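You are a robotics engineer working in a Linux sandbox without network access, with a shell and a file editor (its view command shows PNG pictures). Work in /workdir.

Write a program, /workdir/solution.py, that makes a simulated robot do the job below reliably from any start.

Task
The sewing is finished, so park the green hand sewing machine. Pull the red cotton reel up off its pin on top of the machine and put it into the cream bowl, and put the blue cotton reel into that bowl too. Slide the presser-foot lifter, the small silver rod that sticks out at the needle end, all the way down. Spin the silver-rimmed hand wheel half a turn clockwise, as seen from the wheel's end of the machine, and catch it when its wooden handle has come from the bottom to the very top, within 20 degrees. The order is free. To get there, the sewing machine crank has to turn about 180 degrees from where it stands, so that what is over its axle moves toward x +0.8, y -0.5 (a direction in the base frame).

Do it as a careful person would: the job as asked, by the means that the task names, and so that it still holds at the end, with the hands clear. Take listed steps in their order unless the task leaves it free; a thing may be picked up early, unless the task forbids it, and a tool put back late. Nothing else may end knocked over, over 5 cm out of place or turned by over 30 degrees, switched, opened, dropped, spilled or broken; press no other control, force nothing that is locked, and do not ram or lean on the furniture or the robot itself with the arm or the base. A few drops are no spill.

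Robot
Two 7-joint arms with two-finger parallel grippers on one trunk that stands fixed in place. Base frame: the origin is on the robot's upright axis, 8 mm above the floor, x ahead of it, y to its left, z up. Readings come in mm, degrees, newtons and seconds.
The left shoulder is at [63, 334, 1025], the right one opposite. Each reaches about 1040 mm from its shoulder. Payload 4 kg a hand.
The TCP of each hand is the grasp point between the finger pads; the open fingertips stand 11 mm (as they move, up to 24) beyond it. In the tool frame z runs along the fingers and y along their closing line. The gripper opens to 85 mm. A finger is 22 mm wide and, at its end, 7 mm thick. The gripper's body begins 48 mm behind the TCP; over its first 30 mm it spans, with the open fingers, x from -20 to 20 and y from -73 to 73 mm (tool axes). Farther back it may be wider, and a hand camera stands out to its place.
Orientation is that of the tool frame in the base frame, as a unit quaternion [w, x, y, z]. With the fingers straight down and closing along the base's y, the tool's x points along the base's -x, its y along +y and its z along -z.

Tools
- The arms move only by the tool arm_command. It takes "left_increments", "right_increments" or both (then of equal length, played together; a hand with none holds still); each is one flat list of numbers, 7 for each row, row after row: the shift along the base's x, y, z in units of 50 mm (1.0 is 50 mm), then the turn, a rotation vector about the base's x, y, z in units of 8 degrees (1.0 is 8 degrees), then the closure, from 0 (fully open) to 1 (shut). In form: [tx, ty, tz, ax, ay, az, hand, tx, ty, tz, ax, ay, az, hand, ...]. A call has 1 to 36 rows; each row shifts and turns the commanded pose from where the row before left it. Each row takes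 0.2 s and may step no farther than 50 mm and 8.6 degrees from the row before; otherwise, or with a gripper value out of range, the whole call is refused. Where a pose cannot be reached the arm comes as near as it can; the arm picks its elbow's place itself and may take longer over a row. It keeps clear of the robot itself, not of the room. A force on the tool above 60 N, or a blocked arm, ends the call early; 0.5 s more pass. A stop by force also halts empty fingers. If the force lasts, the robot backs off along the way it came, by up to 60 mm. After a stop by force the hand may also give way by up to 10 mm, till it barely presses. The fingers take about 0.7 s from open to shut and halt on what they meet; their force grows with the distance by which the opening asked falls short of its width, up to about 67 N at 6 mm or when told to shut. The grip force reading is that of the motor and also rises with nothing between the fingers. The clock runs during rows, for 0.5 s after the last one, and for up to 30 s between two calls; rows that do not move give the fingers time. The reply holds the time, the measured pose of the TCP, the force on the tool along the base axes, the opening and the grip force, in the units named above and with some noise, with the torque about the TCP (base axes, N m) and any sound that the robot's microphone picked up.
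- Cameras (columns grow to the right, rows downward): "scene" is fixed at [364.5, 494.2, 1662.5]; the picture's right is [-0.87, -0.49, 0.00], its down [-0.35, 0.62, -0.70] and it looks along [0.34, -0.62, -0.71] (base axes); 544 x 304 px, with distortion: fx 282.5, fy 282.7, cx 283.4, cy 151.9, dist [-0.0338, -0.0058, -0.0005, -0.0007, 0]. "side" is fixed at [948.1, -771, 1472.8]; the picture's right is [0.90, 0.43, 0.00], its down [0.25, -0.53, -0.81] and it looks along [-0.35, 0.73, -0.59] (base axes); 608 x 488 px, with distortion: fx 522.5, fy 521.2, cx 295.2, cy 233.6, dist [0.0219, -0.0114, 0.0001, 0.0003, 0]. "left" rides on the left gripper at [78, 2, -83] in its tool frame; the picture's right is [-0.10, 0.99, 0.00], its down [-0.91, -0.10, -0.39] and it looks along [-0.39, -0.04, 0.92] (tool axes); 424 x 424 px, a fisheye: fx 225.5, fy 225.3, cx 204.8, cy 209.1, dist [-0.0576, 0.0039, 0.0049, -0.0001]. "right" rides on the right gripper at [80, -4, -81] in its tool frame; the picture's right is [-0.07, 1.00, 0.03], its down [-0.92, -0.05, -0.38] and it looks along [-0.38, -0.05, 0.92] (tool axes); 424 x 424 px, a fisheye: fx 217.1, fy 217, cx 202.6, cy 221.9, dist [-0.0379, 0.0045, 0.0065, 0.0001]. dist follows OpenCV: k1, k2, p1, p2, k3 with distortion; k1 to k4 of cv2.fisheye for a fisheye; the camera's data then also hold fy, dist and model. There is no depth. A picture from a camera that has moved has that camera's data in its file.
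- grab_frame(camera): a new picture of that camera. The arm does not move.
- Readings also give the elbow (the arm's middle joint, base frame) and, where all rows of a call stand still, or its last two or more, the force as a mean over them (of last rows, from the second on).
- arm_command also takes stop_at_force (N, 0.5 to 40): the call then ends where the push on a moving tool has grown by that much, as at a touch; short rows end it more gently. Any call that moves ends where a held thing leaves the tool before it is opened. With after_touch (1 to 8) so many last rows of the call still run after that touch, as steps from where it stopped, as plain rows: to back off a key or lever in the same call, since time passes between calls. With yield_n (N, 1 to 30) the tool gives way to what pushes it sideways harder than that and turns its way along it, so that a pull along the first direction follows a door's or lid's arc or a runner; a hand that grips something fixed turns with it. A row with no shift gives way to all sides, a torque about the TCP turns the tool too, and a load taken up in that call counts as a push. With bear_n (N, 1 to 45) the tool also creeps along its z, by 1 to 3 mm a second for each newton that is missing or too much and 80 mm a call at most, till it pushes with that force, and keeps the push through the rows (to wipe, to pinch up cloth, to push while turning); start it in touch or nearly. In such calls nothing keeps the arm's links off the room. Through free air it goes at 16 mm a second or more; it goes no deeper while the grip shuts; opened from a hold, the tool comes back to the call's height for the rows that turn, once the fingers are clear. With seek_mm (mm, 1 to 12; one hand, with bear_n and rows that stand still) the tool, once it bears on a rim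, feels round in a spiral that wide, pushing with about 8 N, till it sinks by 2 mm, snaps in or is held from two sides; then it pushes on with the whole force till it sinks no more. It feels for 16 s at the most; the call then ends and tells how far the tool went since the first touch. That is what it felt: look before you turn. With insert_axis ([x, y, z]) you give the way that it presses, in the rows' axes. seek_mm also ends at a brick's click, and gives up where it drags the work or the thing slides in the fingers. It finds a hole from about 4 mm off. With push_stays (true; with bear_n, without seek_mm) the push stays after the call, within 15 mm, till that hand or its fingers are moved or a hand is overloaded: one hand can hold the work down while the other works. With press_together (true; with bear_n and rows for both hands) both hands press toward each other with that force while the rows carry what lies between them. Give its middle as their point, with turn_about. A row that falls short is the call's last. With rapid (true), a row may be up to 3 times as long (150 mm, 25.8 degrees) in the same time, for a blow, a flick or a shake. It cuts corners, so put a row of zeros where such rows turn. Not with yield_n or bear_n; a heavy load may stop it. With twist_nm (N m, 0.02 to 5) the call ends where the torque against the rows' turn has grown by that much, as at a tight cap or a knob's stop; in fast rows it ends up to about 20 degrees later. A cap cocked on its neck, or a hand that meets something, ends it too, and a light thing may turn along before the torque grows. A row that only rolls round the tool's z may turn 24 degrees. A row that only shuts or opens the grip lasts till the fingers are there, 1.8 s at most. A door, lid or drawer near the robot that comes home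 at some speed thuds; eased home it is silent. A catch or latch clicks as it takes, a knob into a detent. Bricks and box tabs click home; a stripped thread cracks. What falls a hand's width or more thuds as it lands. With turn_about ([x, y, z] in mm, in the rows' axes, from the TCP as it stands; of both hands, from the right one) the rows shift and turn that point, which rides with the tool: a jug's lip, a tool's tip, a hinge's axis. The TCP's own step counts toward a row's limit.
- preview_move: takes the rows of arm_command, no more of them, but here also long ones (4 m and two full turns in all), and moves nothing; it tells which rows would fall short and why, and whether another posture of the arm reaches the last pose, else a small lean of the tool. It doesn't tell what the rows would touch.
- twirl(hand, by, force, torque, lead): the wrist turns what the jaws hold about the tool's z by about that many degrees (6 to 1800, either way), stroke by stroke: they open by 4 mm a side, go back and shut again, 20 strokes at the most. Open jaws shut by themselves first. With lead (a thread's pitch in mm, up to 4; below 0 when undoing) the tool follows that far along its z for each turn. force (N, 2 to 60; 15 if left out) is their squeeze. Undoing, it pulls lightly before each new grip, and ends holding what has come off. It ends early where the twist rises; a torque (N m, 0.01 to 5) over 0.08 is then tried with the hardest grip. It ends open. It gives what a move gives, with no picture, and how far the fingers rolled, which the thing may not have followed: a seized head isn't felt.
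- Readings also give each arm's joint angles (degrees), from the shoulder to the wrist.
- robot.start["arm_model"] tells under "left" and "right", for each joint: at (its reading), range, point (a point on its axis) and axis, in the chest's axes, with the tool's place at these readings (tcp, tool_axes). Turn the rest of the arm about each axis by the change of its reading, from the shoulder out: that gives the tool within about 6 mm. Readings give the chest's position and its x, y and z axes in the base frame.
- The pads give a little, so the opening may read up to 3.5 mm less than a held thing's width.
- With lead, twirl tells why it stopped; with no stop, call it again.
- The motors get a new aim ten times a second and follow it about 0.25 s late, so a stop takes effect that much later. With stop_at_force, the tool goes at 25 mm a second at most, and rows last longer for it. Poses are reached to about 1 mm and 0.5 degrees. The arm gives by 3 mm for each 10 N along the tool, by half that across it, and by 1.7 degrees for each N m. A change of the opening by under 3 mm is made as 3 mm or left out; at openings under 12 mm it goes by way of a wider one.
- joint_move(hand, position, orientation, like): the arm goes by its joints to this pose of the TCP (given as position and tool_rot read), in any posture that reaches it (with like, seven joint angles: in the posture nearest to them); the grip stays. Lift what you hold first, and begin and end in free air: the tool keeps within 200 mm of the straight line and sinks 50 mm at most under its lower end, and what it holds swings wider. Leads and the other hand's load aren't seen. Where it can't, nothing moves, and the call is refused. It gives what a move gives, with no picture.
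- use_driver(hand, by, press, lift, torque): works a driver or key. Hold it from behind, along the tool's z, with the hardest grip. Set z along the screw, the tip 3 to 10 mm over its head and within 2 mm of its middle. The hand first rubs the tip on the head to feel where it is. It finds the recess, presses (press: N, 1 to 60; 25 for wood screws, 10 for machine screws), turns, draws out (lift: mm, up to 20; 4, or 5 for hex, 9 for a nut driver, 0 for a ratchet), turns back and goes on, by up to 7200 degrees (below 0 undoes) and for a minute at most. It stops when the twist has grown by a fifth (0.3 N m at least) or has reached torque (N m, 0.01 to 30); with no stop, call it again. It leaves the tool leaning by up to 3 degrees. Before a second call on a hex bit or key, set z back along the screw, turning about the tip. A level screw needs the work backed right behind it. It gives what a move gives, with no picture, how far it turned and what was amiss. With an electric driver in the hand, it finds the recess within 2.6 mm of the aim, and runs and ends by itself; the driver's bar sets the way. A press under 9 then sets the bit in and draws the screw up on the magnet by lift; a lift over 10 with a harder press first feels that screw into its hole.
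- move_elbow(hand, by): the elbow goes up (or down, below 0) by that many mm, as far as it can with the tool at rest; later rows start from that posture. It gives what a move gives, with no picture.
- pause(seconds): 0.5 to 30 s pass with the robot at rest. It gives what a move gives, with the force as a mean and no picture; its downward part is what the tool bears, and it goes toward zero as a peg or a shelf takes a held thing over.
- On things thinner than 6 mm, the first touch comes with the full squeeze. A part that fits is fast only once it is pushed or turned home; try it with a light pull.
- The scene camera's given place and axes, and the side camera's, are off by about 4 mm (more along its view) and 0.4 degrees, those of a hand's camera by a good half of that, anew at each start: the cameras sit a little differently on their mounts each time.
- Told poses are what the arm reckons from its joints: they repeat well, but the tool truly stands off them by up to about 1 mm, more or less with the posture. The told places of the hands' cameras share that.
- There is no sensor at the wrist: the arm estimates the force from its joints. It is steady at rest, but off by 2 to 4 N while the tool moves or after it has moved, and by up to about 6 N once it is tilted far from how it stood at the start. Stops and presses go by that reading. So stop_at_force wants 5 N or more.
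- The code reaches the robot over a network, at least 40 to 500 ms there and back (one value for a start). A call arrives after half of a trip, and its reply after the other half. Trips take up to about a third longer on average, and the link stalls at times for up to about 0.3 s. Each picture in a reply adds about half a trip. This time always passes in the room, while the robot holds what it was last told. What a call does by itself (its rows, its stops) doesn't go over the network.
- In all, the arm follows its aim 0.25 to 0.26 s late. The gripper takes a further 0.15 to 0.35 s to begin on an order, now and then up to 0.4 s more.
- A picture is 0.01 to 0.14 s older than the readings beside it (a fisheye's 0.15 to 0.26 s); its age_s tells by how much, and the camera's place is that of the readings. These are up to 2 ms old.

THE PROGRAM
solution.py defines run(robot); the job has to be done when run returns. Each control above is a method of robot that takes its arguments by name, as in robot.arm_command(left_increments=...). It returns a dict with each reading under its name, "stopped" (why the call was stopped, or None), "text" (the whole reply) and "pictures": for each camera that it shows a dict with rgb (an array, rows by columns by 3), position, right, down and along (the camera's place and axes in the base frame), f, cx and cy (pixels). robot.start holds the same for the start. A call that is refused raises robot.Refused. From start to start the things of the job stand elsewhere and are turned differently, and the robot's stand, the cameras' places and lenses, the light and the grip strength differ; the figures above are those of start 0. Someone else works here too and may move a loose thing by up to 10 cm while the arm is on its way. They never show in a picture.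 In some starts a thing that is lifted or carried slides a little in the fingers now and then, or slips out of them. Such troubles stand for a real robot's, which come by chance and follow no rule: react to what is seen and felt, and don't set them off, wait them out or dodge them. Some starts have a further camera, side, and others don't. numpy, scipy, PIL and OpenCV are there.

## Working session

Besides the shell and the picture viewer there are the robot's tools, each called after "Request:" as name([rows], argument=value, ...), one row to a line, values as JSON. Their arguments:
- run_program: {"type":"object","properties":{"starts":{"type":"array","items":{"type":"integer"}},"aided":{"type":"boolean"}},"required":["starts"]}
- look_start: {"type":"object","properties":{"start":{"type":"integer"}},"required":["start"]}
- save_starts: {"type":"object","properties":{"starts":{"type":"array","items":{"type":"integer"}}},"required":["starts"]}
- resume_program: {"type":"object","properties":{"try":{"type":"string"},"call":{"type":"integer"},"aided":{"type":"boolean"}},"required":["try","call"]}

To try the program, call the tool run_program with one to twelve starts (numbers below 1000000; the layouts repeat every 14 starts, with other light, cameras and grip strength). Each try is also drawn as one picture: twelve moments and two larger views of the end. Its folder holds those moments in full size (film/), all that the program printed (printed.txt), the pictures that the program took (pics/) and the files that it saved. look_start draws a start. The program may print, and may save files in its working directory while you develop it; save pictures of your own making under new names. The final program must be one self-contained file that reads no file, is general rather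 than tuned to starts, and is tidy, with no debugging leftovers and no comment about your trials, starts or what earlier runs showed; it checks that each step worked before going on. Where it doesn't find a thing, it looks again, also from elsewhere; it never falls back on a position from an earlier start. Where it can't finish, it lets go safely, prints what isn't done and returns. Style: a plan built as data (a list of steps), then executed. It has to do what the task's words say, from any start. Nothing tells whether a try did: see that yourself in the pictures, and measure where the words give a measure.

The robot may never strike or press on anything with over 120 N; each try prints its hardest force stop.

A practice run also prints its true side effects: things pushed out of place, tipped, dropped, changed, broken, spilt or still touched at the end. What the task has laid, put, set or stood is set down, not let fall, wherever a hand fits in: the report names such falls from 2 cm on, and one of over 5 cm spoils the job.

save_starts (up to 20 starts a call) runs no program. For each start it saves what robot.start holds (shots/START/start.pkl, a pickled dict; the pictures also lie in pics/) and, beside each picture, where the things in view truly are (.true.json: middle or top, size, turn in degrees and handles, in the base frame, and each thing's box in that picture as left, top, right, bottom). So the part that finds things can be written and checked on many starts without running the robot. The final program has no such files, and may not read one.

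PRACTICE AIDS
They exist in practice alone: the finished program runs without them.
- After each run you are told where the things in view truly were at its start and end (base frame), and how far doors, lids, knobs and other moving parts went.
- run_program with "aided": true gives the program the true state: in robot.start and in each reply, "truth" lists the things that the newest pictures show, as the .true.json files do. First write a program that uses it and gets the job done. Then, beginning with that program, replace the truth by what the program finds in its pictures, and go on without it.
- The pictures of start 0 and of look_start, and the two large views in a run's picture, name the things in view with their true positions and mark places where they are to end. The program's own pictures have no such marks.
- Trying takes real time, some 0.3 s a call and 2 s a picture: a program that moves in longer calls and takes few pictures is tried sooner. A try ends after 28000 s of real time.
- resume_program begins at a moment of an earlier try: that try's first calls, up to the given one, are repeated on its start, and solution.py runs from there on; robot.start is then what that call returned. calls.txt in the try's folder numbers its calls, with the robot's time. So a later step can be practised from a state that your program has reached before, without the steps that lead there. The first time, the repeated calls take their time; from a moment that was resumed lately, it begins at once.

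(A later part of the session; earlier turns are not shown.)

```bash
cd /workdir && wc -l src/*.py && cat src/g_job.py src/h_plan.py
```

```text
  114 src/a_geometry.py
   55 src/aided.py
  184 src/b_things.py
   84 src/c1_view.py
  109 src/c2_outline.py
   89 src/c3_machine.py
  171 src/c4_small.py
   89 src/d_arm.py
  126 src/e_plan.py
  128 src/f_body.py
  499 src/g_job.py
   59 src/h_plan.py
   48 src/spy.py
 1755 total
# ----------------------------------------------------------------------------------- the job

TRAVEL_HEIGHT = 410.0
PAD_MIDDLE = 11.5
REEL_OPENING = 62.0
REEL_WIDTHS = (24.0, 48.0)
RELEASE_PLAY = 11.0
CRANK_OPENING = 44.0
LIFTER_OPENING = 46.0
NEARBY = 140.0
TOP_TOLERANCE = 10.0


@dataclass
class Load:
    """A reel in a hand: its pose in the tool frame, and the tool's rotation when it was picked up."""

    hand: str
    reel: Reel
    attitude: np.ndarray


class Job:
    """The skills that the plan's steps call, and the checks that follow them."""

    def __init__(self, robot):
        self.body = Body(robot)
        self.scene = Scene()
        self.planner = Planner(self.body.arms, self.scene)
        self.first_views = self.body.start_views()
        self.surveyed = False
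        self.parked = set()
        self.load = None

    # Getting about

    def overhead(self, hand, pose):
        """The pose at travel height from which the hand comes down to this one."""
        place, rotation = pose
        inward = level(self.body.arms[hand].shoulder - place)
        pull = np.clip(norm(inward) - 550, 0, 110)
        return at_height(place + pull * unit(inward), self.scene.desk + TRAVEL_HEIGHT), rotation

    def rise(self, hand):
        pose = self.body.pose(hand)
        if pose[0][2] < self.scene.desk + TRAVEL_HEIGHT - 25:
            lifted = at_height(pose[0], max(pose[0][2], self.scene.desk + 120)), pose[1]
            self.body.drive(hand, lifted, self.overhead(hand, pose), mm=25)

    def park(self, hand):
        """Brings the hand to rest in front of its own shoulder."""
        if hand in self.parked:
            return
        self.rise(hand)
        shoulder = self.body.arms[hand].shoulder
        routes = [Route(hand, {"rest": (at_height(shoulder + ahead * X, self.scene.desk + TRAVEL_HEIGHT + 20),
                                        leaning_hand(azimuth, 0))}, abs(azimuth) / 60 + ahead / 50)
                  for ahead in (300, 380) for azimuth in (0, -60, 60, -120, 120)]
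        for route in self.planner.rank(routes, self.body.postures, FULL_OPENING)[:8]:
            if self.body.swing_to(hand, route.poses["rest"], route.posture):
                self.parked.add(hand)
                return

    def begin(self, routes, opening, purpose, ignore=None):
        """Takes a hand to the first pose of the best of the routes and returns that route."""
        for make_room in (self.rise, self.park):
            for hand in HANDS:
                make_room(hand)
            for route in self.planner.rank(routes, self.body.postures, opening, ignore)[:6]:
                first, *rest = route.poses.values()
                self.park(HANDS[route.hand == "left"])
                self.parked.discard(route.hand)
                if self.body.swing_to(route.hand, first, route.posture):
                    if not rest or self.body.can_follow(route.hand, rest):
                        return route
        raise Setback(f"no clear way to {purpose}")

    def go_on(self, routes, opening, purpose):
        """The best of the routes, which all start where their hand is."""
        for route in self.planner.rank(routes, self.body.postures, opening, from_here=True)[:12]:
            if self.body.can_follow(route.hand, list(route.poses.values())):
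                return route
        raise Setback(f"no clear way to {purpose}")

    def stand_back(self):
        for hand in HANDS:
            self.rise(hand)
        for hand in HANDS:
            self.park(hand)

    def hands_are_clear(self):
        spheres = self.body.spheres()
        return (self.scene.distance(spheres[:, :3]) - spheres[:, 3]).min() > 30

    def recover(self):
        """Frees the hands from what they were doing; a reel that is still held stays in the hand."""
        body, machine = self.body, self.scene.machine
        self.surveyed = False
        body.rest(1.0)
        if self.load and not self.grips_reel(self.load.hand):
            self.load = None
        for hand in HANDS if machine else ():
            empty = not self.load or self.load.hand != hand
            place, rotation = body.pose(hand)
            if empty and body.closure[hand] and body.width(hand) > 4:
                body.drive(hand, (place, rotation), mm=4)
                body.set_opening(hand, body.width(hand) + RELEASE_PLAY)
            if place[2] < self.scene.desk + TRAVEL_HEIGHT - 90:
                way_out = -rotation[:, 2] if empty and machine.distance(place) < 70 else Z
                body.drive(hand, (place + 65 * way_out, rotation), mm=5, stop_at_force=40)
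            self.rise(hand)
            if empty and body.closure[hand]:
                body.set_opening(hand, FULL_OPENING)

    # Looking

    def look_at(self, target, azimuth, away):
        """A hand camera's picture of the target, from about this side and level distance."""
        routes = []
        for hand, swing, further, roll in itertools.product(HANDS, (0, -20, 20, -45, 45), (0, 90, 200), (0, -60, 60)):
            eye = at_height(target + (away + further) * heading(azimuth + swing), self.scene.desk + TRAVEL_HEIGHT + 110)
            rotation = frame(target - eye, Z) @ turn(Z, roll)
            cost = abs(swing) / 6 + further / 30 + abs(roll) / 20
            routes.append(Route(hand, {"look": (eye - rotation @ CAMERA_ON_TOOL, rotation)}, cost))
        return self.body.view(self.begin(routes, FULL_OPENING, "look").hand)

    def search_machine(self):
        """Looks for the machine with the cameras as they stand, then with the hands turned about."""
        body = self.body
        views = self.first_views or body.fixed_views() + [body.view(hand) for hand in HANDS]
        self.first_views = None
        machine = find_machine(views)
        for azimuth, hand in itertools.product((20, 65), HANDS):
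            if machine:
                break
            arm = body.arms[hand]
            azimuth *= np.sign(arm.shoulder[1])
            pose = arm.shoulder + 330 * heading(azimuth / 2) + 280 * Z, leaning_hand(azimuth, 30)
            self.parked.discard(hand)
            if body.swing_to(hand, pose, arm.postures(pose[0][None], pose[1][None], 0)[0]):
                views.append(body.view(hand))
                machine = find_machine(views)
        if not machine:
            raise Setback("the sewing machine is not to be seen")
        return machine, views

    def search_desk(self, finder, name, views=()):
        """Looks over the desk from ever new sides until finder(views, scene, near, within) has the thing."""
        scene, views = self.scene, list(views) or self.body.fixed_views()
        looks = [((120, 200), 70, 230), ((120, 200), 170, 230), ((380, 150), 150, 200), ((380, 150), 90, 200),
                 ((150, -120), 40, 150), ((-20, -120), 140, 150)]
        for look in looks + [None]:
            if sum(view.camera in HANDS for view in views) >= 2:
                thing = finder(views, scene, scene.middle, SEARCH_RADIUS)
                if thing:
                    return thing
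            if look:
                (x, y), side, away = look
                with suppress(Setback):
                    views.append(self.look_at(scene.machine.place((x, y, 0)), scene.machine.yaw + side, away))
        raise Setback(f"the {name} is not to be seen")

    def survey(self):
        """Finds the machine, measures it from two sides, and finds the other things."""
        scene, body = self.scene, self.body
        body.mounts = {}
        scene.machine, views = self.search_machine()
        scene.wall = find_wall(views, scene.machine)
        middle = scene.machine.place((60, 45, 130))
        close = [self.look_at(middle, scene.machine.yaw + side, 290) for side in (55, 130)]
        fit = fit_machine(scene.machine, close + views)
        if fit.shares[:2].min() < GOOD_FIT:
            raise Setback("the close pictures do not fit the machine")
        scene.machine, body.mounts = fit.thing, fit.mounts
        views = [view.remounted(fit.mounts[view.camera]) for view in close] + body.fixed_views()
        scene.wall = find_wall(views, scene.machine) or scene.wall
        scene.crank_angle = find_crank_angle(views[1:2], scene.machine, scene.crank_angle or 0, 60)
        scene.move_bowl(self.search_desk(find_bowl, "bowl", views))
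        for colour in scene.reels:
            if not scene.in_bowl(colour):
                scene.reels[colour] = spot_reel(colour, views, scene, scene.middle, SEARCH_RADIUS)
        self.surveyed = True

    def knows_scene(self):
        return self.surveyed

    # The reels

    def grips_reel(self, hand):
        return REEL_WIDTHS[0] < self.body.width(hand) < REEL_WIDTHS[1]

    def ways_across(self, hand, start, end):
        """Poses between start and end, with their cost: straight across, or by way of the travel height."""
        places, rotations = between(start, end, 3)
        return [({"up": (places[0], rotations[0]), "across": (places[1], rotations[1])}, 0),
                ({"up": self.overhead(hand, start), "across": self.overhead(hand, end)}, 6)]

    def pick_routes(self, reel):
        """Ways to grip the reel across its axis or by its ends, high enough to set it down in the bowl."""
        bowl, routes = self.scene.bowl, []
        pads = reel.centre + (19 + 7 * abs(reel.axis[2]) - reel.half_height) * Z
        for hand, azimuth, tilt in itertools.product(HANDS, range(0, 360, 15), (0, 12, 24, 36, 46, 56)):
            shoulder = self.body.arms[hand].shoulder
            aside = wrap(azimuth - bearing(reel.centre - shoulder))
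            rotation = leaning_hand(azimuth, tilt)
            endwise = abs(rotation[:, 1] @ reel.axis)
            askew = min(endwise, norm(np.cross(rotation[:, 1], reel.axis)))
            if abs(aside) > (100 if tilt else 150) or askew > 0.25:
                continue
            grasp = pads - PAD_MIDDLE * rotation[:, 2]
            hover, lifted = (grasp - 95 * rotation[:, 2], rotation), (grasp + 68 * Z, rotation)
            at_bowl = leaning_hand(bearing(bowl.origin - shoulder), tilt)
            over = bowl.place(160 * Z) - 40 * at_bowl[:, 2], at_bowl
            for way, cost in self.ways_across(hand, lifted, over):
                poses = {"entry": self.overhead(hand, hover), "hover": hover, "grasp": (grasp, rotation),
                         "lifted": lifted, **way, "over": over, "bowl": (bowl.place(100 * Z), at_bowl)}
                routes.append(Route(hand, poses, cost + tilt / 6 + abs(aside) / 60 + 10 * askew + 3 * endwise))
        return routes

    def reach_for(self, colour):
        """Brings an open hand close to the reel, looking on the way; returns the hand and its grasp."""
        scene, body = self.scene, self.body
        for _ in range(4):
            planned = scene.reels[colour]
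            route = self.begin(self.pick_routes(planned), REEL_OPENING, f"reach the {colour} reel", colour)
            hand, (place, rotation), shift = route.hand, route.poses["grasp"], np.zeros(3)
            for distance in (95, 50):
                body.move(hand, (place + shift - distance * rotation[:, 2], rotation))
                reel = scene.reels[colour] = find_reel(colour, [body.view(hand)], scene, planned.centre, NEARBY)
                if not reel:
                    raise Setback(f"the {colour} reel is not where it was")
                shift = reel.centre - planned.centre
                if norm(shift) > 15 or abs(reel.axis @ planned.axis) < 0.96:
                    break
            else:
                return hand, (place + shift, rotation)
        raise Setback(f"the {colour} reel does not stay in one place")

    def pick_up(self, colour):
        scene, body = self.scene, self.body
        hand, grasp = self.reach_for(colour)
        body.set_opening(hand, REEL_OPENING)
        body.move(hand, grasp, mm=5, stop_at_force=10)
        width = body.set_opening(hand, 0)
        if not self.grips_reel(hand):
            raise Setback(f"the fingers closed to {width:.0f} mm, so they missed the {colour} reel")
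        reel, scene.reels[colour] = scene.reels[colour], None
        place, rotation = body.pose(hand)
        in_hand = Reel(colour, (reel.centre - place) @ rotation * (1, 0, 1), reel.axis @ rotation)
        self.load = Load(hand, in_hand, rotation)
        body.move(hand, (place + 68 * Z, rotation), mm=5)

    def lowering_routes(self, spots, opening):
        """Ways to lower the held reel over one of the (place, cost) spots, as far as it and the hand fit."""
        scene, hand, reel = self.scene, self.load.hand, self.load.reel
        start, rims = self.body.pose(hand), reel.rims()
        facing = bearing(np.cross(self.load.attitude[:, 1], -Z))
        spheres = np.vstack([hand_spheres(opening) + (0, 0, 0, 2), np.column_stack([rims, np.full(len(rims), 0.5)])])
        spheres = spheres[spheres[:, 2] > -90]
        things = [thing for thing in (scene.bowl, *scene.reels.values()) if thing]
        heights = np.arange(120, 20, -2.0)[:, None] * Z
        routes = []
        for (spot, cost), aside in itertools.product(spots, range(-90, 91, 30)):
            rotation = turn(Z, bearing(spot - self.body.arms[hand].shoulder) + aside - facing) @ self.load.attitude
            column = spot - level(rotation @ reel.centre) + heights
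            points = carried(column, rotation, spheres[:, :3])
            gaps = np.min([points[..., 2] - scene.desk] + [thing.distance(points) for thing in things], 0)
            down = column[max(np.argmax((gaps < spheres[:, 3]).any(1)) - 1, 0)]
            above = down + 55 * Z + 8 * unit(level(spot - scene.bowl.origin))
            hover = above - 55 * rotation[:, 2], rotation
            for way, detour in self.ways_across(hand, start, hover):
                poses = {"start": start, **way, "hover": hover, "above": (above, rotation), "down": (down, rotation)}
                routes.append(Route(hand, poses, cost + detour + abs(aside) / 60 + (down[2] - scene.desk) / 2))
        return routes

    def bowl_spots(self):
        """Spots in the bowl: the first reel goes to one side of the flat bottom, the second beside it."""
        scene, origin = self.scene, self.scene.bowl.origin
        others = [scene.reels[colour] for colour in scene.reels if scene.in_bowl(colour)]
        if not others:
            return [(origin + 12 * heading(bearing(origin) + side), 2 * abs(heading(side)[1]))
                    for side in range(0, 360, 30)]
        taken = at_height(others[0].centre, origin[2])
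        spots = [taken + apart * heading(bearing(origin - taken) + side)
                 for apart in (27, 33, 36, 40) for side in range(0, 360, 20)]
        return [(spot, norm(spot - origin) / 8) for spot in spots if norm(spot - origin) < 35]

    def check_load(self):
        if not self.grips_reel(self.load.hand):
            raise Setback(f"the {self.load.reel.colour} reel has slipped out of the fingers")

    def track_bowl(self):
        """Measures the bowl again with the loaded hand's camera; returns how far off it was."""
        scene, body, hand = self.scene, self.body, self.load.hand
        bowl = find_bowl([body.view(hand)], scene, scene.bowl.origin, NEARBY)
        self.check_load()
        if bowl:
            return scene.move_bowl(bowl)
        self.rise(hand)
        views = [body.view(hand)] + body.fixed_views()
        for chosen in (views, views[:1], views[1:2]):
            bowl = find_bowl(chosen, scene, scene.bowl.origin, 2 * NEARBY)
            if bowl:
                scene.move_bowl(bowl)
                return np.inf
        raise Setback("the bowl is not where it was")

    def lower_into_bowl(self, opening):
        """Carries the reel to the bowl and lowers it in, making sure of the bowl above it and inside it."""
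        body, hand = self.body, self.load.hand
        for _ in range(5):
            planned = self.scene.bowl.origin
            poses = self.go_on(self.lowering_routes(self.bowl_spots(), opening), opening, "reach into the bowl").poses
            body.move(hand, poses["up"], poses["across"], poses["hover"])
            if self.track_bowl() > 10:
                continue
            shift = level(self.scene.bowl.origin - planned)
            poses = {name: (place + shift, rotation) for name, (place, rotation) in poses.items()}
            body.move(hand, poses["above"], mm=12)
            if self.track_bowl() < 5:
                body.drive(hand, poses["down"], mm=2.5, stop_at_force=6)
                short = norm(body.pose(hand)[0] - poses["down"][0])
                if self.track_bowl() < 12 and short < 30:
                    return poses
            self.rise(hand)
        raise Setback("the reel does not go into the bowl")

    def let_go(self, opening, above):
        """Opens the fingers a little and draws them off the reel."""
        hand = self.load.hand
        self.body.set_opening(hand, opening)
        self.load = None
        self.body.move(hand, above, mm=8)
        self.body.set_opening(hand, FULL_OPENING)

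    def put_in_bowl(self):
        scene, body, hand, colour = self.scene, self.body, self.load.hand, self.load.reel.colour
        self.check_load()
        opening = body.width(hand) + RELEASE_PLAY
        poses = self.lower_into_bowl(opening)
        self.let_go(opening, poses["above"])
        views = [body.view(hand)]
        body.move(hand, poses["hover"])
        views.append(body.view(hand))
        scene.move_bowl(find_bowl(views, scene, scene.bowl.origin, NEARBY) or scene.bowl)
        scene.reels[colour] = find_reel(colour, views, scene, scene.bowl.origin, Bowl.ROOM)

    def set_down(self):
        """Puts a reel that cannot go into the bowl on a free spot of the desk."""
        scene, body, hand = self.scene, self.body, self.load.hand
        spots = [(spot, 0) for spot in disc(scene.middle, 220, 40)
                 if scene.distance(spot + 60 * Z) > 55 and scene.machine.distance(spot) < 100]
        opening = body.width(hand) + RELEASE_PLAY
        poses = self.go_on(self.lowering_routes(spots, opening), opening, "set the reel down").poses
        body.move(hand, poses["up"], poses["across"], poses["hover"], poses["above"])
        place, rotation = poses["down"]
        body.drive(hand, (place - 8 * Z, rotation), mm=2.5, stop_at_force=6)
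        self.let_go(opening, poses["above"])

    def stow_reel(self, colour):
        scene = self.scene
        if not self.load:
            if not scene.reels[colour]:
                scene.reels[colour] = self.search_desk(partial(spot_reel, colour), f"{colour} reel")
            if scene.in_bowl(colour):
                return
            self.pick_up(colour)
        self.put_in_bowl()

    def reel_is_stowed(self, colour):
        return self.scene.in_bowl(colour)

    # The lifter

    def side_hand(self, end, pitch, skew):
        """Fingers across a rod that lies along the axle, the camera toward the machine's end (+1 or -1).

        They come from the robot's side, pitch degrees downward and skew degrees from beyond the end.
        """
        machine = self.scene.machine
        side = np.sign(machine.local(np.zeros(3))[1])
        level_hand = frame(-end * np.sin(np.radians(skew)) * X - side * np.cos(np.radians(skew)) * Y, end * X)
        return machine.rot @ turn(X, side * pitch) @ level_hand

    def lifter_routes(self):
        machine, routes = self.scene.machine, []
        for hand, pitch, skew in itertools.product(HANDS, (8, 16, 25, 35, 45, 55), (0, 15, 30, 45)):
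            rotation = self.side_hand(1, pitch, skew)
            top = machine.place(Machine.ROD + (1 + skew / 5) * X) - 5 * rotation[:, 2]
            bottom = top - Machine.ROD_TRAVEL * Z
            hover = top - 75 * rotation[:, 2], rotation
            poses = {"entry": self.overhead(hand, hover), "hover": hover, "top": (top, rotation),
                     "bottom": (bottom, rotation), "out": (bottom - 50 * rotation[:, 2], rotation)}
            routes.append(Route(hand, poses, abs(pitch - 25) / 8 + skew / 12))
        return routes

    def push_down(self, hand, travel):
        """Pushes what the hand grips down until it stops near the end of its travel; tells whether it did."""
        body = self.body
        (place, rotation), resting = body.pose(hand), body.force(hand)
        slid, at_stop = -np.inf, False
        for push in np.arange(travel + 4, travel + 55, 5):
            body.drive(hand, (place - push * Z, rotation), mm=2.5, stop_at_force=40)
            earlier, slid = slid, place[2] - body.pose(hand)[0][2]
            strained = norm(body.force(hand) - resting) > 45
            at_stop = slid > travel - 6 and (slid - earlier < 1 or strained)
            if at_stop or strained:
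                break
        body.drive(hand, (body.pose(hand)[0] - 4 * Z, rotation), mm=4)
        return at_stop

    def lower_lifter(self):
        scene, body = self.scene, self.body
        route = self.begin(self.lifter_routes(), LIFTER_OPENING, "reach the lifter")
        hand, poses = route.hand, route.poses
        body.move(hand, poses["hover"])
        drop = np.clip(find_lifter_drop([body.view(hand)], scene.machine) or 0, 0, Machine.ROD_TRAVEL)
        body.set_opening(hand, LIFTER_OPENING)
        place, rotation = poses["top"]
        body.move(hand, *[(place - drop * Z - back * rotation[:, 2], rotation) for back in (45, 0)],
                  mm=5, stop_at_force=12)
        width = body.set_opening(hand, 0)
        if abs(width - Machine.ROD_WIDTH) > 5:
            raise Setback(f"the fingers closed to {width:.0f} mm, so they missed the lifter")
        at_stop = self.push_down(hand, Machine.ROD_TRAVEL - drop)
        body.set_opening(hand, LIFTER_OPENING)
        body.move(hand, poses["out"], poses["hover"], mm=8)
        body.set_opening(hand, FULL_OPENING)
        drop = find_lifter_drop([body.view(hand)], scene.machine)
        scene.lifter_down = at_stop and (drop is None or drop > Machine.ROD_TRAVEL - 8)

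    def lifter_is_down(self):
        return self.scene.lifter_down

    # The wheel

    def measure_crank(self, expected):
        """Looks down on the wheel's end for the handle, first near the angle at which it is expected."""
        scene, views = self.scene, []
        for side in (150, 110, 190):
            with suppress(Setback):
                views.append(self.look_at(scene.machine.on_crank(0, -190, 0), scene.machine.yaw + side, 170))
                for within in (40, 180):
                    angle = find_crank_angle(views, scene.machine, expected, within)
                    if angle is not None:
                        scene.crank_angle = wrap(angle - 90) + 90
                        return
        raise Setback("the wheel's handle is not to be seen")

    def strokes(self, angle, pitch, skew, span):
        """Arcs of poses that bring the handle from angle to the top, the hand turning with the crank."""
        machine = self.scene.machine
        count = int(np.ceil(abs(180 - angle) / (span + 2)))
        stops = np.linspace(angle, 180, max(count, 1) + 1)
        middle = self.side_hand(-1, pitch, skew)
        arcs = []
        for a, b in zip(stops, stops[1:]):
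            rotations = [(c, turn(machine.rot @ X, c - (a + b) / 2) @ middle) for c in np.linspace(a, b, 13)]
            arcs.append([(machine.on_crank(c) - 4 * rotation[:, 2], rotation) for c, rotation in rotations])
        return arcs

    def wheel_routes(self, angle):
        routes = []
        for hand, low, skew, span in itertools.product(HANDS, (-4, 8, 20, 32, 44), (-8, 0, 15, 30), (22, 30, 45)):
            arcs = self.strokes(angle, low + span / 2, skew, span)
            (first, start), (last, end) = arcs[0][0], arcs[-1][-1]
            hover = first - 75 * start[:, 2], start
            poses = {"entry": self.overhead(hand, hover), "hover": hover}
            poses.update({(i, k): arc[k] for i, arc in enumerate(arcs) for k in (0, 6, 12)})
            poses["out"] = last - 70 * end[:, 2], end
            routes.append(Route(hand, poses, abs(skew) / 10 + (45 - span) / 8 + max(0, 15 - low) / 8, arcs))
        return routes

    def turn_wheel(self):
        scene, body = self.scene, self.body
        self.measure_crank(scene.crank_angle or 0)
        if self.handle_is_on_top():
            return
        route = self.begin(self.wheel_routes(scene.crank_angle), CRANK_OPENING, "reach the wheel's handle", "handle")
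        hand = route.hand
        body.move(hand, route.poses["hover"])
        body.set_opening(hand, CRANK_OPENING)
        for arc in route.detail:
            body.move(hand, arc[0], mm=5, degrees=4, stop_at_force=15)
            width = body.set_opening(hand, Machine.HANDLE_WIDTH - 5)
            if abs(width - Machine.HANDLE_WIDTH) > 3.5:
                raise Setback(f"the fingers closed to {width:.0f} mm, so they missed the wheel's handle")
            stopped = body.drive(hand, *arc[1:], stop_at_force=40)
            if stopped:
                raise Setback(stopped)
            body.set_opening(hand, CRANK_OPENING)
        body.move(hand, route.poses["out"], mm=8)
        body.set_opening(hand, FULL_OPENING)
        self.measure_crank(180)

    def handle_is_on_top(self):
        return abs(self.scene.crank_angle - 180) <= TOP_TOLERANCE


# ---------------------------------------------------------------------------------- the plan


@dataclass(frozen=True)
class Step:
    """A skill of Job, the check that it worked, the arguments of both, and how often to try."""

    name: str
    action: object
    check: object
    arguments: tuple = ()
    tries: int = 3
    needs_survey: bool = True


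PLAN = [
    Step("find the machine and the bowl", Job.survey, Job.knows_scene, needs_survey=False),
    Step("put the red reel into the bowl", Job.stow_reel, Job.reel_is_stowed, ("red",), tries=6),
    Step("put the blue reel into the bowl", Job.stow_reel, Job.reel_is_stowed, ("blue",), tries=6),
    Step("slide the presser-foot lifter down", Job.lower_lifter, Job.lifter_is_down),
    Step("turn the hand wheel until its handle is on top", Job.turn_wheel, Job.handle_is_on_top, tries=4),
    Step("take the hands clear", Job.stand_back, Job.hands_are_clear, needs_survey=False),
]


def attempt(job, name, action):
    """Runs the action; on a setback it says why and frees the hands. Tells whether the action ran through."""
    troubles = Setback, job.body.robot.Refused
    try:
        action()
        return True
    except troubles as trouble:
        print(f"{name}: {trouble}")
        with suppress(*troubles):
            job.recover()
        return False


def carry_out(job, step):
    """Tries the step until its check holds; after a setback the scene is surveyed anew."""
    for _ in range(step.tries):
        if step.needs_survey and not job.surveyed and not job.load and not attempt(job, step.name, job.survey):
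            continue
        if attempt(job, step.name, partial(step.action, job, *step.arguments)) and step.check(job, *step.arguments):
            return True
    if job.load:
        attempt(job, "set the reel down", job.set_down)
    return False


def run(robot):
    job, not_done = Job(robot), []
    for index, step in enumerate(PLAN):
        if not carry_out(job, step):
            not_done.append(step)
            if not job.scene.machine or job.load:
                not_done += PLAN[index + 1:]
                break
    print("Not done: " + "; ".join(step.name for step in not_done) if not_done else "The sewing machine is parked.")
```

```bash
cd /workdir && cat src/c4_small.py src/f_body.py src/spy.py
```

```text
# -------------------------------------------------------------- finding the bowl and the reels

SEARCH_RADIUS = 620.0
DESK_DEPTH = 580.0


def disc(centre, radius, spacing):
    """Level grid points within radius of centre."""
    steps = np.arange(-(radius // spacing), radius // spacing + 1) * spacing
    offsets = grid(steps, steps, [0]).reshape(-1, 3)
    return centre + offsets[norm(offsets) <= radius]


def desk_places(scene, near, within):
    """Grid points on the desk within some distance of near."""
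    places = disc(at_height(near, scene.desk), within, 4)
    if scene.wall:
        places = places[abs(scene.wall.distance(places) - DESK_DEPTH / 2) < DESK_DEPTH / 2]
    return places


def agreed(scores):
    """One score from those of several views: what the two that see it best agree on."""
    best = np.sort(scores, 0)[-2:]
    return np.sqrt(best[0] * best[-1])


def paleness(view):
    green, blue, light = view.tints.transpose(2, 0, 1)
    return ramp(abs(green + 0.04), 0.2, 0.1) * ramp(abs(blue + 0.12), 0.3, 0.18) * ramp(light, -1.3, -0.9)


def find_bowl(views, scene, near, within):
    """Looks for a pale disc over the desk and measures it by its rim."""
    places = desk_places(scene, near, within)
    rings = [places[:, None] + ring(Bowl.HEIGHT * Z, Z, Bowl.RADIUS + gap, 16) for gap in (-14, -6, 7)]
    scores = []
    for view in views:
        inner, edge, beyond = view.read(paleness(view), np.array(rings))
        scores.append(known_mean(np.minimum(inner, edge) * (1 - beyond), 1, least=7))
    score = agreed(scores)
    global DBG; DBG=[]
    for _ in range(3):
        if score.max(initial=0) < 0.55:
            break
        best = places[score.argmax()]
        fit = fit_outline(Bowl(best), (20, 20, 1.5, 0.001, 0.02), views,
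                          lambda view: -view.colours[..., 2], (8, 5, 4, 4), lambda bowl: [])
        DBG+=[score.max(),agreed(fit.shares)] #DBG
        if score.max() * agreed(fit.shares) > GOOD_FIT and abs(fit.thing.size - 1) < 0.12:
            return fit.thing
        score[norm(places - best) < 30] = 0
    return None


def woodiness(tints):
    green, blue, light = np.moveaxis(tints, -1, 0)
    return ramp(abs(green + 0.14), 0.24, 0.1) * ramp(abs(blue + 0.28), 0.26, 0.12) * ramp(light, -1.4, -0.7)


def threadiness(tints, colour):
    green, blue, _ = np.moveaxis(tints, -1, 0)
    if colour == "blue":
        return ramp(blue, -0.05, 0.22) * ramp(green, -0.35, -0.05)
    return ramp(green, -0.2, -0.45) * ramp(blue - green / 2, 0.02, 0.22)


def reel_likeness(view, colour, centres, axes):
    """How well the view bears out each reel pose: wooden end, thread, and the hole of the red reel.

    Probes come in pairs: the one inside an edge has to have the right colour, the one outside another.
    """
    radius, length = Reel.RADIUS, Reel.LENGTHS[colour]
    sight = unit(view.eye - centres)[:, None]
    facing = (axes[:, None] * sight).sum(-1, keepdims=True)
    axis, facing = np.where(facing < 0, -axes[:, None], axes[:, None]), abs(facing)
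    aside = unit(np.cross(axis, sight + 1e-6))
    gap = np.maximum(2.5, 1.4 * view.pixel_size(centres))[:, None, None]
    end = centres[:, None] + axis * length / 2

    def spokes(degrees, about=axis, width=1):
        angles = np.radians(degrees)[:, None]
        return unit(np.cos(angles) * np.cross(aside, about) + width * np.sin(angles) * aside)

    def tints(points):
        return view.read(view.tints, points)

    def evidence(likeness, inside, outside, shading):
        stray = norm((inside - known_mean(inside, 1)[:, None]) * (1, 1, 1 / shading))
        marks = likeness * contrast(inside, outside)
        return known_mean(marks, 1, least=0.75 * marks.shape[1]) * ramp(known_mean(stray, 1), 0.1 * shading, 0.04 * shading)

    around = np.arange(15, 360, 30)
    face = tints(end + (radius - np.minimum(gap / (facing + 0.01), 7)) * spokes(around))
    beyond = tints(end + radius * spokes(around) + gap * spokes(around, sight, facing + 0.05))
    middle = tints(end + np.tile([1.5, 6, 6], 6)[:, None] * spokes(np.arange(0, 360, 20)))
    hole = ramp(known_mean(face[..., 2], 1) - np.nan_to_num(middle[..., 2], nan=np.inf).min(1), 0.06, 0.25)
    wood = evidence(woodiness(face), face, beyond, 2.5) * (1 - 0.7 * abs(hole - (colour == "red")))

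    around, along = np.array([(-90, 0.3), (-90, 0.7), (90, 0.3), (90, 0.7), (-40, 0), (40, 0), (-40, 1), (40, 1)]).T
    outward = spokes(around, sight, facing + 0.05) * np.where(along, 1, -1)[:, None]
    side = tints(end + radius * spokes(around / 2) - length * (0.25 + 0.5 * along[:, None]) * axis)
    beyond = tints(end + radius * spokes(around) - length * along[:, None] * axis + gap * outward)
    thread = evidence(threadiness(side, colour), side, beyond, 5)

    end_shows, side_shows = ramp(facing, 0.2, 0.9).ravel(), ramp(facing ** 2, 0.92, 0.2).ravel()
    return (end_shows * wood + side_shows * thread) / (end_shows + side_shows)


def patches(views, places, likeness):
    """The places where a reel-sized patch stands out most from what is around it."""
    scores = []
    for view in views:
        image = likeness(view.tints)
        inner, outer = (known_mean(view.read(image, places + ring(0 * Z, Z, r, 6)[:, None])) for r in (7, 30))
        scores.append(np.clip(inner - outer, 0, 1))
    return places[np.argsort(agreed(scores))[-600:]]


def reel_poses(colour, views, scene, near, within):
    """Poses in which the reel might rest: centres, axes, and whether each is free to lean."""
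    length, machine, bowl = Reel.LENGTHS[colour], scene.machine, scene.bowl
    lying = [heading(azimuth) for azimuth in range(0, 180, 20)]
    leaning = [unit(Z + 0.8 * heading(azimuth)) for azimuth in range(0, 360, 45)]
    places = desk_places(scene, near, within)
    places[box_distance(machine.local(places + Z), *Machine.BASE) < 0, 2] += Machine.BED_HEIGHT
    groups = [(disc(machine.place(Machine.REEL_SEAT), 9, 3), [Z], False)] if colour == "red" else []
    if bowl:
        places = places[norm(level(places - bowl.origin)) > Bowl.RADIUS]
        groups += [(disc(bowl.place(z * Z), 32, 4), [Z] + leaning + lying[::2], True) for z in (23, 44)]
    groups += [(patches(views, places + length * Z, woodiness) - length / 2 * Z, [Z], False),
               (patches(views, places + Reel.RADIUS * Z, lambda tints: threadiness(tints, colour)), lying, False)]
    poses = [(*centre, *axis, free) for centres, axes, free in groups for centre in centres for axis in axes]
    poses = np.reshape(poses, (-1, 7))
    return np.split(poses[norm(level(poses[:, :3] - near)) <= within], (3, 6), 1)


def find_reel(colour, views, scene, near, within):
    """Scores the poses that the reel might have, and homes in on the best by shaking them."""
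    centres, axes, free = reel_poses(colour, views, scene, near, within)
    if not len(centres):
        return None

    def scored():
        likeness = agreed([reel_likeness(view, colour, centres, axes) for view in views])
        return likeness - 0.1 * free.ravel() * ramp(norm(level(axes)), 0, 0.3)

    chance = np.random.default_rng(0)
    for keep, copies, shake in ((100, 25, 2.0), (40, 25, 1.5), (20, 25, 1.0), (1, 900, 1.5)):
        best = np.argsort(-scored())[:keep].repeat(copies)
        shift, swing = shake * chance.normal(size=(2, len(best), 3)) * (np.arange(len(best)) % copies > 0)[:, None]
        free = free[best]
        centres = centres[best] + np.where(free, shift * (1, 1, 2), level(shift))
        axes = unit(axes[best] + np.cross(np.where(free, swing / 20, swing * Z / 12), axes[best]))
    score = scored()
    best = score > score.max() - 0.05
    least = 0.5 if within < Bowl.RADIUS else 0.68
    global DBG; DBG=score.max()
    return Reel(colour, centres[best].mean(0), unit(axes[best].mean(0))) if score.max() > least else None


def spot_reel(colour, views, scene, near, within):
    """Looks for the reel on the pin and in the bowl, and then anywhere."""
    seats = [(scene.machine.origin, 10)] if colour == "red" else []
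    for place, reach in seats + [(scene.bowl.origin, Bowl.ROOM), (near, within)]:
        reel = find_reel(colour, views, scene, place, reach)
        if reel:
            return reel
    return None


# --------------------------------------------------------------------------------- the robot


class Setback(Exception):
    """A step did not go as it should."""


class Body:
    """The robot's controls in terms of poses, and its latest readings."""

    MOST_ROWS = 36

    def __init__(self, robot):
        self.robot = robot
        self.readings = robot.start
        self.arms = {hand: Arm(robot.start, hand) for hand in HANDS}
        self.closure = dict.fromkeys(HANDS, 0.0)
        self.aim = {hand: self.pose(hand) for hand in HANDS}
        self.fixed_cameras = [name for name in robot.start["pictures"] if name not in HANDS]
        self.mounts = {}

    def pose(self, hand):
        w, *xyz = self.readings[f"{hand}_tool_rot"]
        return np.array(self.readings[f"{hand}_position"], float), Rotation.from_quat([*xyz, w]).as_matrix()

    def width(self, hand):
        return self.readings[f"{hand}_width"]

    def force(self, hand):
        return np.array(self.readings[f"{hand}_force"], float)

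    @property
    def postures(self):
        return {hand: np.radians(self.readings[f"{hand}_joint angles"]) for hand in HANDS}

    def spheres(self):
        """Both arms, and what they hold, as rows of x, y, z and radius in the base frame."""
        rows = []
        for hand, q in self.postures.items():
            own = hand_spheres(self.width(hand))
            if self.closure[hand] == 1:
                own = np.vstack([own, (0, 0, 18, 28)])
            links = self.arms[hand].links(q[None])[0]
            rows.append(np.column_stack([carried(*self.pose(hand), own[:, :3]), own[:, 3]]))
            rows.append(np.column_stack([links, np.full(len(links), LINK_RADIUS)]))
        return np.vstack(rows)

    def rest(self, seconds):
        self.readings = self.robot.pause(seconds=seconds)

    def start_views(self):
        return [View(name, picture, self.spheres()) for name, picture in self.robot.start["pictures"].items()]

    def view(self, camera):
        """A new picture, taken once the arms are at rest."""
        self.rest(0.5)
        view = View(camera, self.robot.grab_frame(camera=camera)["pictures"][camera], self.spheres())
        return view.remounted(self.mounts.get(camera, np.zeros(6)))

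    def fixed_views(self):
        return [self.view(camera) for camera in self.fixed_cameras]

    def rows(self, hand, poses, mm, degrees):
        rows, start = [], self.aim[hand]
        for end in poses:
            count = step_count(start, end, mm, degrees)
            swing = np.degrees(rotation_vector(end[1] @ start[1].T))
            rows += [[*(end[0] - start[0]) / count / 50, *swing / count / 8, self.closure[hand]]] * count
            start = end
        return rows

    def drive(self, hand, *poses, mm=20, degrees=6, **options):
        """Leads the hand's aim through the poses, by mm and degrees a row at most.

        Returns why it was stopped, or None.
        """
        rows = self.rows(hand, poses, mm, degrees) + [[0] * 6 + [self.closure[hand]]]
        for first in range(0, len(rows), self.MOST_ROWS):
            numbers = np.ravel(rows[first:first + self.MOST_ROWS]).tolist()
            self.readings = self.robot.arm_command(**{f"{hand}_increments": numbers}, **options)
            if self.readings["stopped"]:
                self.aim[hand] = self.pose(hand)
                return self.readings["stopped"]
        if poses:
            self.aim[hand] = poses[-1]
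        return None

    def move(self, hand, *poses, **options):
        """Goes through the poses in free air and checks that the hand arrived."""
        for way in (poses, poses[-1:]):
            stopped = self.drive(hand, *way, **options)
            if stopped:
                raise Setback(stopped)
            if step_count(self.pose(hand), poses[-1], 3, 2) == 1:
                return
            self.aim[hand] = self.pose(hand)
        if step_count(self.pose(hand), poses[-1], 6, 4) > 1:
            raise Setback(f"the {hand} hand fell short of its aim")

    def set_opening(self, hand, opening):
        """Drives the fingers to this opening; returns the one they reach."""
        self.closure[hand] = float(np.clip(1 - opening / FULL_OPENING, 0, 1))
        self.drive(hand)
        return self.width(hand)

    def can_follow(self, hand, poses):
        numbers = np.ravel(self.rows(hand, poses, np.inf, 90)[:self.MOST_ROWS]).tolist()
        try:
            return "fall short" not in self.robot.preview_move(**{f"{hand}_increments": numbers})["text"]
        except self.robot.Refused:
            return False

    def swing_to(self, hand, pose, posture, halvings=2):
        """Goes to the pose by the joints, in halves if it must; tells whether it got there."""
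        x, y, z, w = Rotation.from_matrix(pose[1]).as_quat().tolist()
        try:
            self.readings = self.robot.joint_move(hand=hand, position=pose[0].tolist(), orientation=[w, x, y, z],
                                                  like=np.degrees(posture).tolist())
        except self.robot.Refused:
            halfway = (self.postures[hand] + posture) / 2
            tcp, tool, _, _ = self.arms[hand].forward(halfway[None])
            return (halvings > 0 and self.swing_to(hand, (tcp[0], tool[0]), halfway, halvings - 1)
                    and self.swing_to(hand, pose, posture, halvings - 1))
        arrived = step_count(self.pose(hand), pose, 6, 4) == 1
        self.aim[hand] = pose if arrived else self.pose(hand)
        return arrived




import pickle,traceback,time,contextlib
np.set_printoptions(precision=1,suppress=True,linewidth=200)
TRUTH={};DBG=0;FAULT=None
class Spy:
    def __init__(s,robot): s.r=robot;s.start=robot.start;s.Refused=robot.Refused;s.job=None;s.n=0;s.note(robot.start)
    def note(s,rep):
        for t in rep.get('truth') or []: TRUTH[t['name']]=t
    def __getattr__(s,name):
        def call(**kw):
            if FAULT:
                rep=FAULT(s,name,kw)
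                if rep: return rep
            try: rep=getattr(s.r,name)(**kw)
            except s.Refused as e: print('REFUSED',name,e);raise
            s.note(rep)
            h=kw.get('hand') or ('left' if 'left_increments' in kw else 'right')
            if name=='preview_move':
                if 'every row' not in rep['text']: print('PREVIEW',rep['text'].replace('\n',' '))
            elif name in('arm_command','joint_move'):
                m=s.job.scene.machine;p=np.array(rep[h+'_position']);F=np.array(rep[h+'_force'])
                print(' %6.1f'%rep['t'],name[:3],h[0],m.local(p) if m else p,'F',F@m.rot if m else F,'w',rep[h+'_width'],'q',np.round(rep[h+'_joint angles']).astype(int))
                x=[rep['stopped'] or '',*[l for l in rep['text'].split('\n') if 'sound' in l or 'heard' in l]]
                if any(x): print('STOP %.0f'%rep['t'],*x)
            elif name=='grab_frame':
                s.n+=1;where=[f.name for f in traceback.extract_stack()][-5:-2]
                print('       pic',s.n,kw['camera'],where)
                pickle.dump(dict(name=kw['camera'],picture=rep['pictures'][kw['camera']],spheres=s.job.body.spheres(),mount=s.job.body.mounts.get(kw['camera'],np.zeros(6)),scene={k:v and vars(v) for k,v in vars(s.job.scene).items() if k in('machine','wall','bowl')},readings={k:v for k,v in s.job.body.readings.items() if k!='pictures'},truth=dict(TRUTH),seen=[t['name'] for t in rep.get('truth') or []],where=where,held=s.job.load and s.job.load.reel.colour),open('view%03d.pkl'%s.n,'wb'))
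            return rep
        return call
def _logged(name):
    f=globals()[name]
    def g(*a):
        t=time.process_time();r=f(*a);x=r
        if isinstance(r,Fit): x=r.thing,np.int32(100*r.shares)
        print('       ',name,a[0] if isinstance(a[0],str) else '',a[-1] if np.isscalar(a[-1]) else '',str(x).replace('np.float64','').replace('array',''),'score',np.round(np.max(DBG,initial=0) if name!='find_bowl' else DBG,2).tolist(),'cpu %.1f'%(time.process_time()-t));return r
    globals()[name]=g
for _n in 'fit_machine find_wall find_bowl find_reel find_crank_angle find_lifter_drop'.split(): _logged(_n)
_run=run;_init=Job.__init__
def _i(s,robot): robot.job=s;_init(s,robot)
Job.__init__=_i
def run(robot):
    with open('log.txt','w') as f, contextlib.redirect_stdout(f):
        try:_run(Spy(robot))
        except Exception: traceback.print_exc(file=f)
        print('cpu %.0f'%time.process_time())
    print(''.join(l[:160].rstrip()+'\n' for l in open('log.txt') if l[0]!=' ')[:1000])
```

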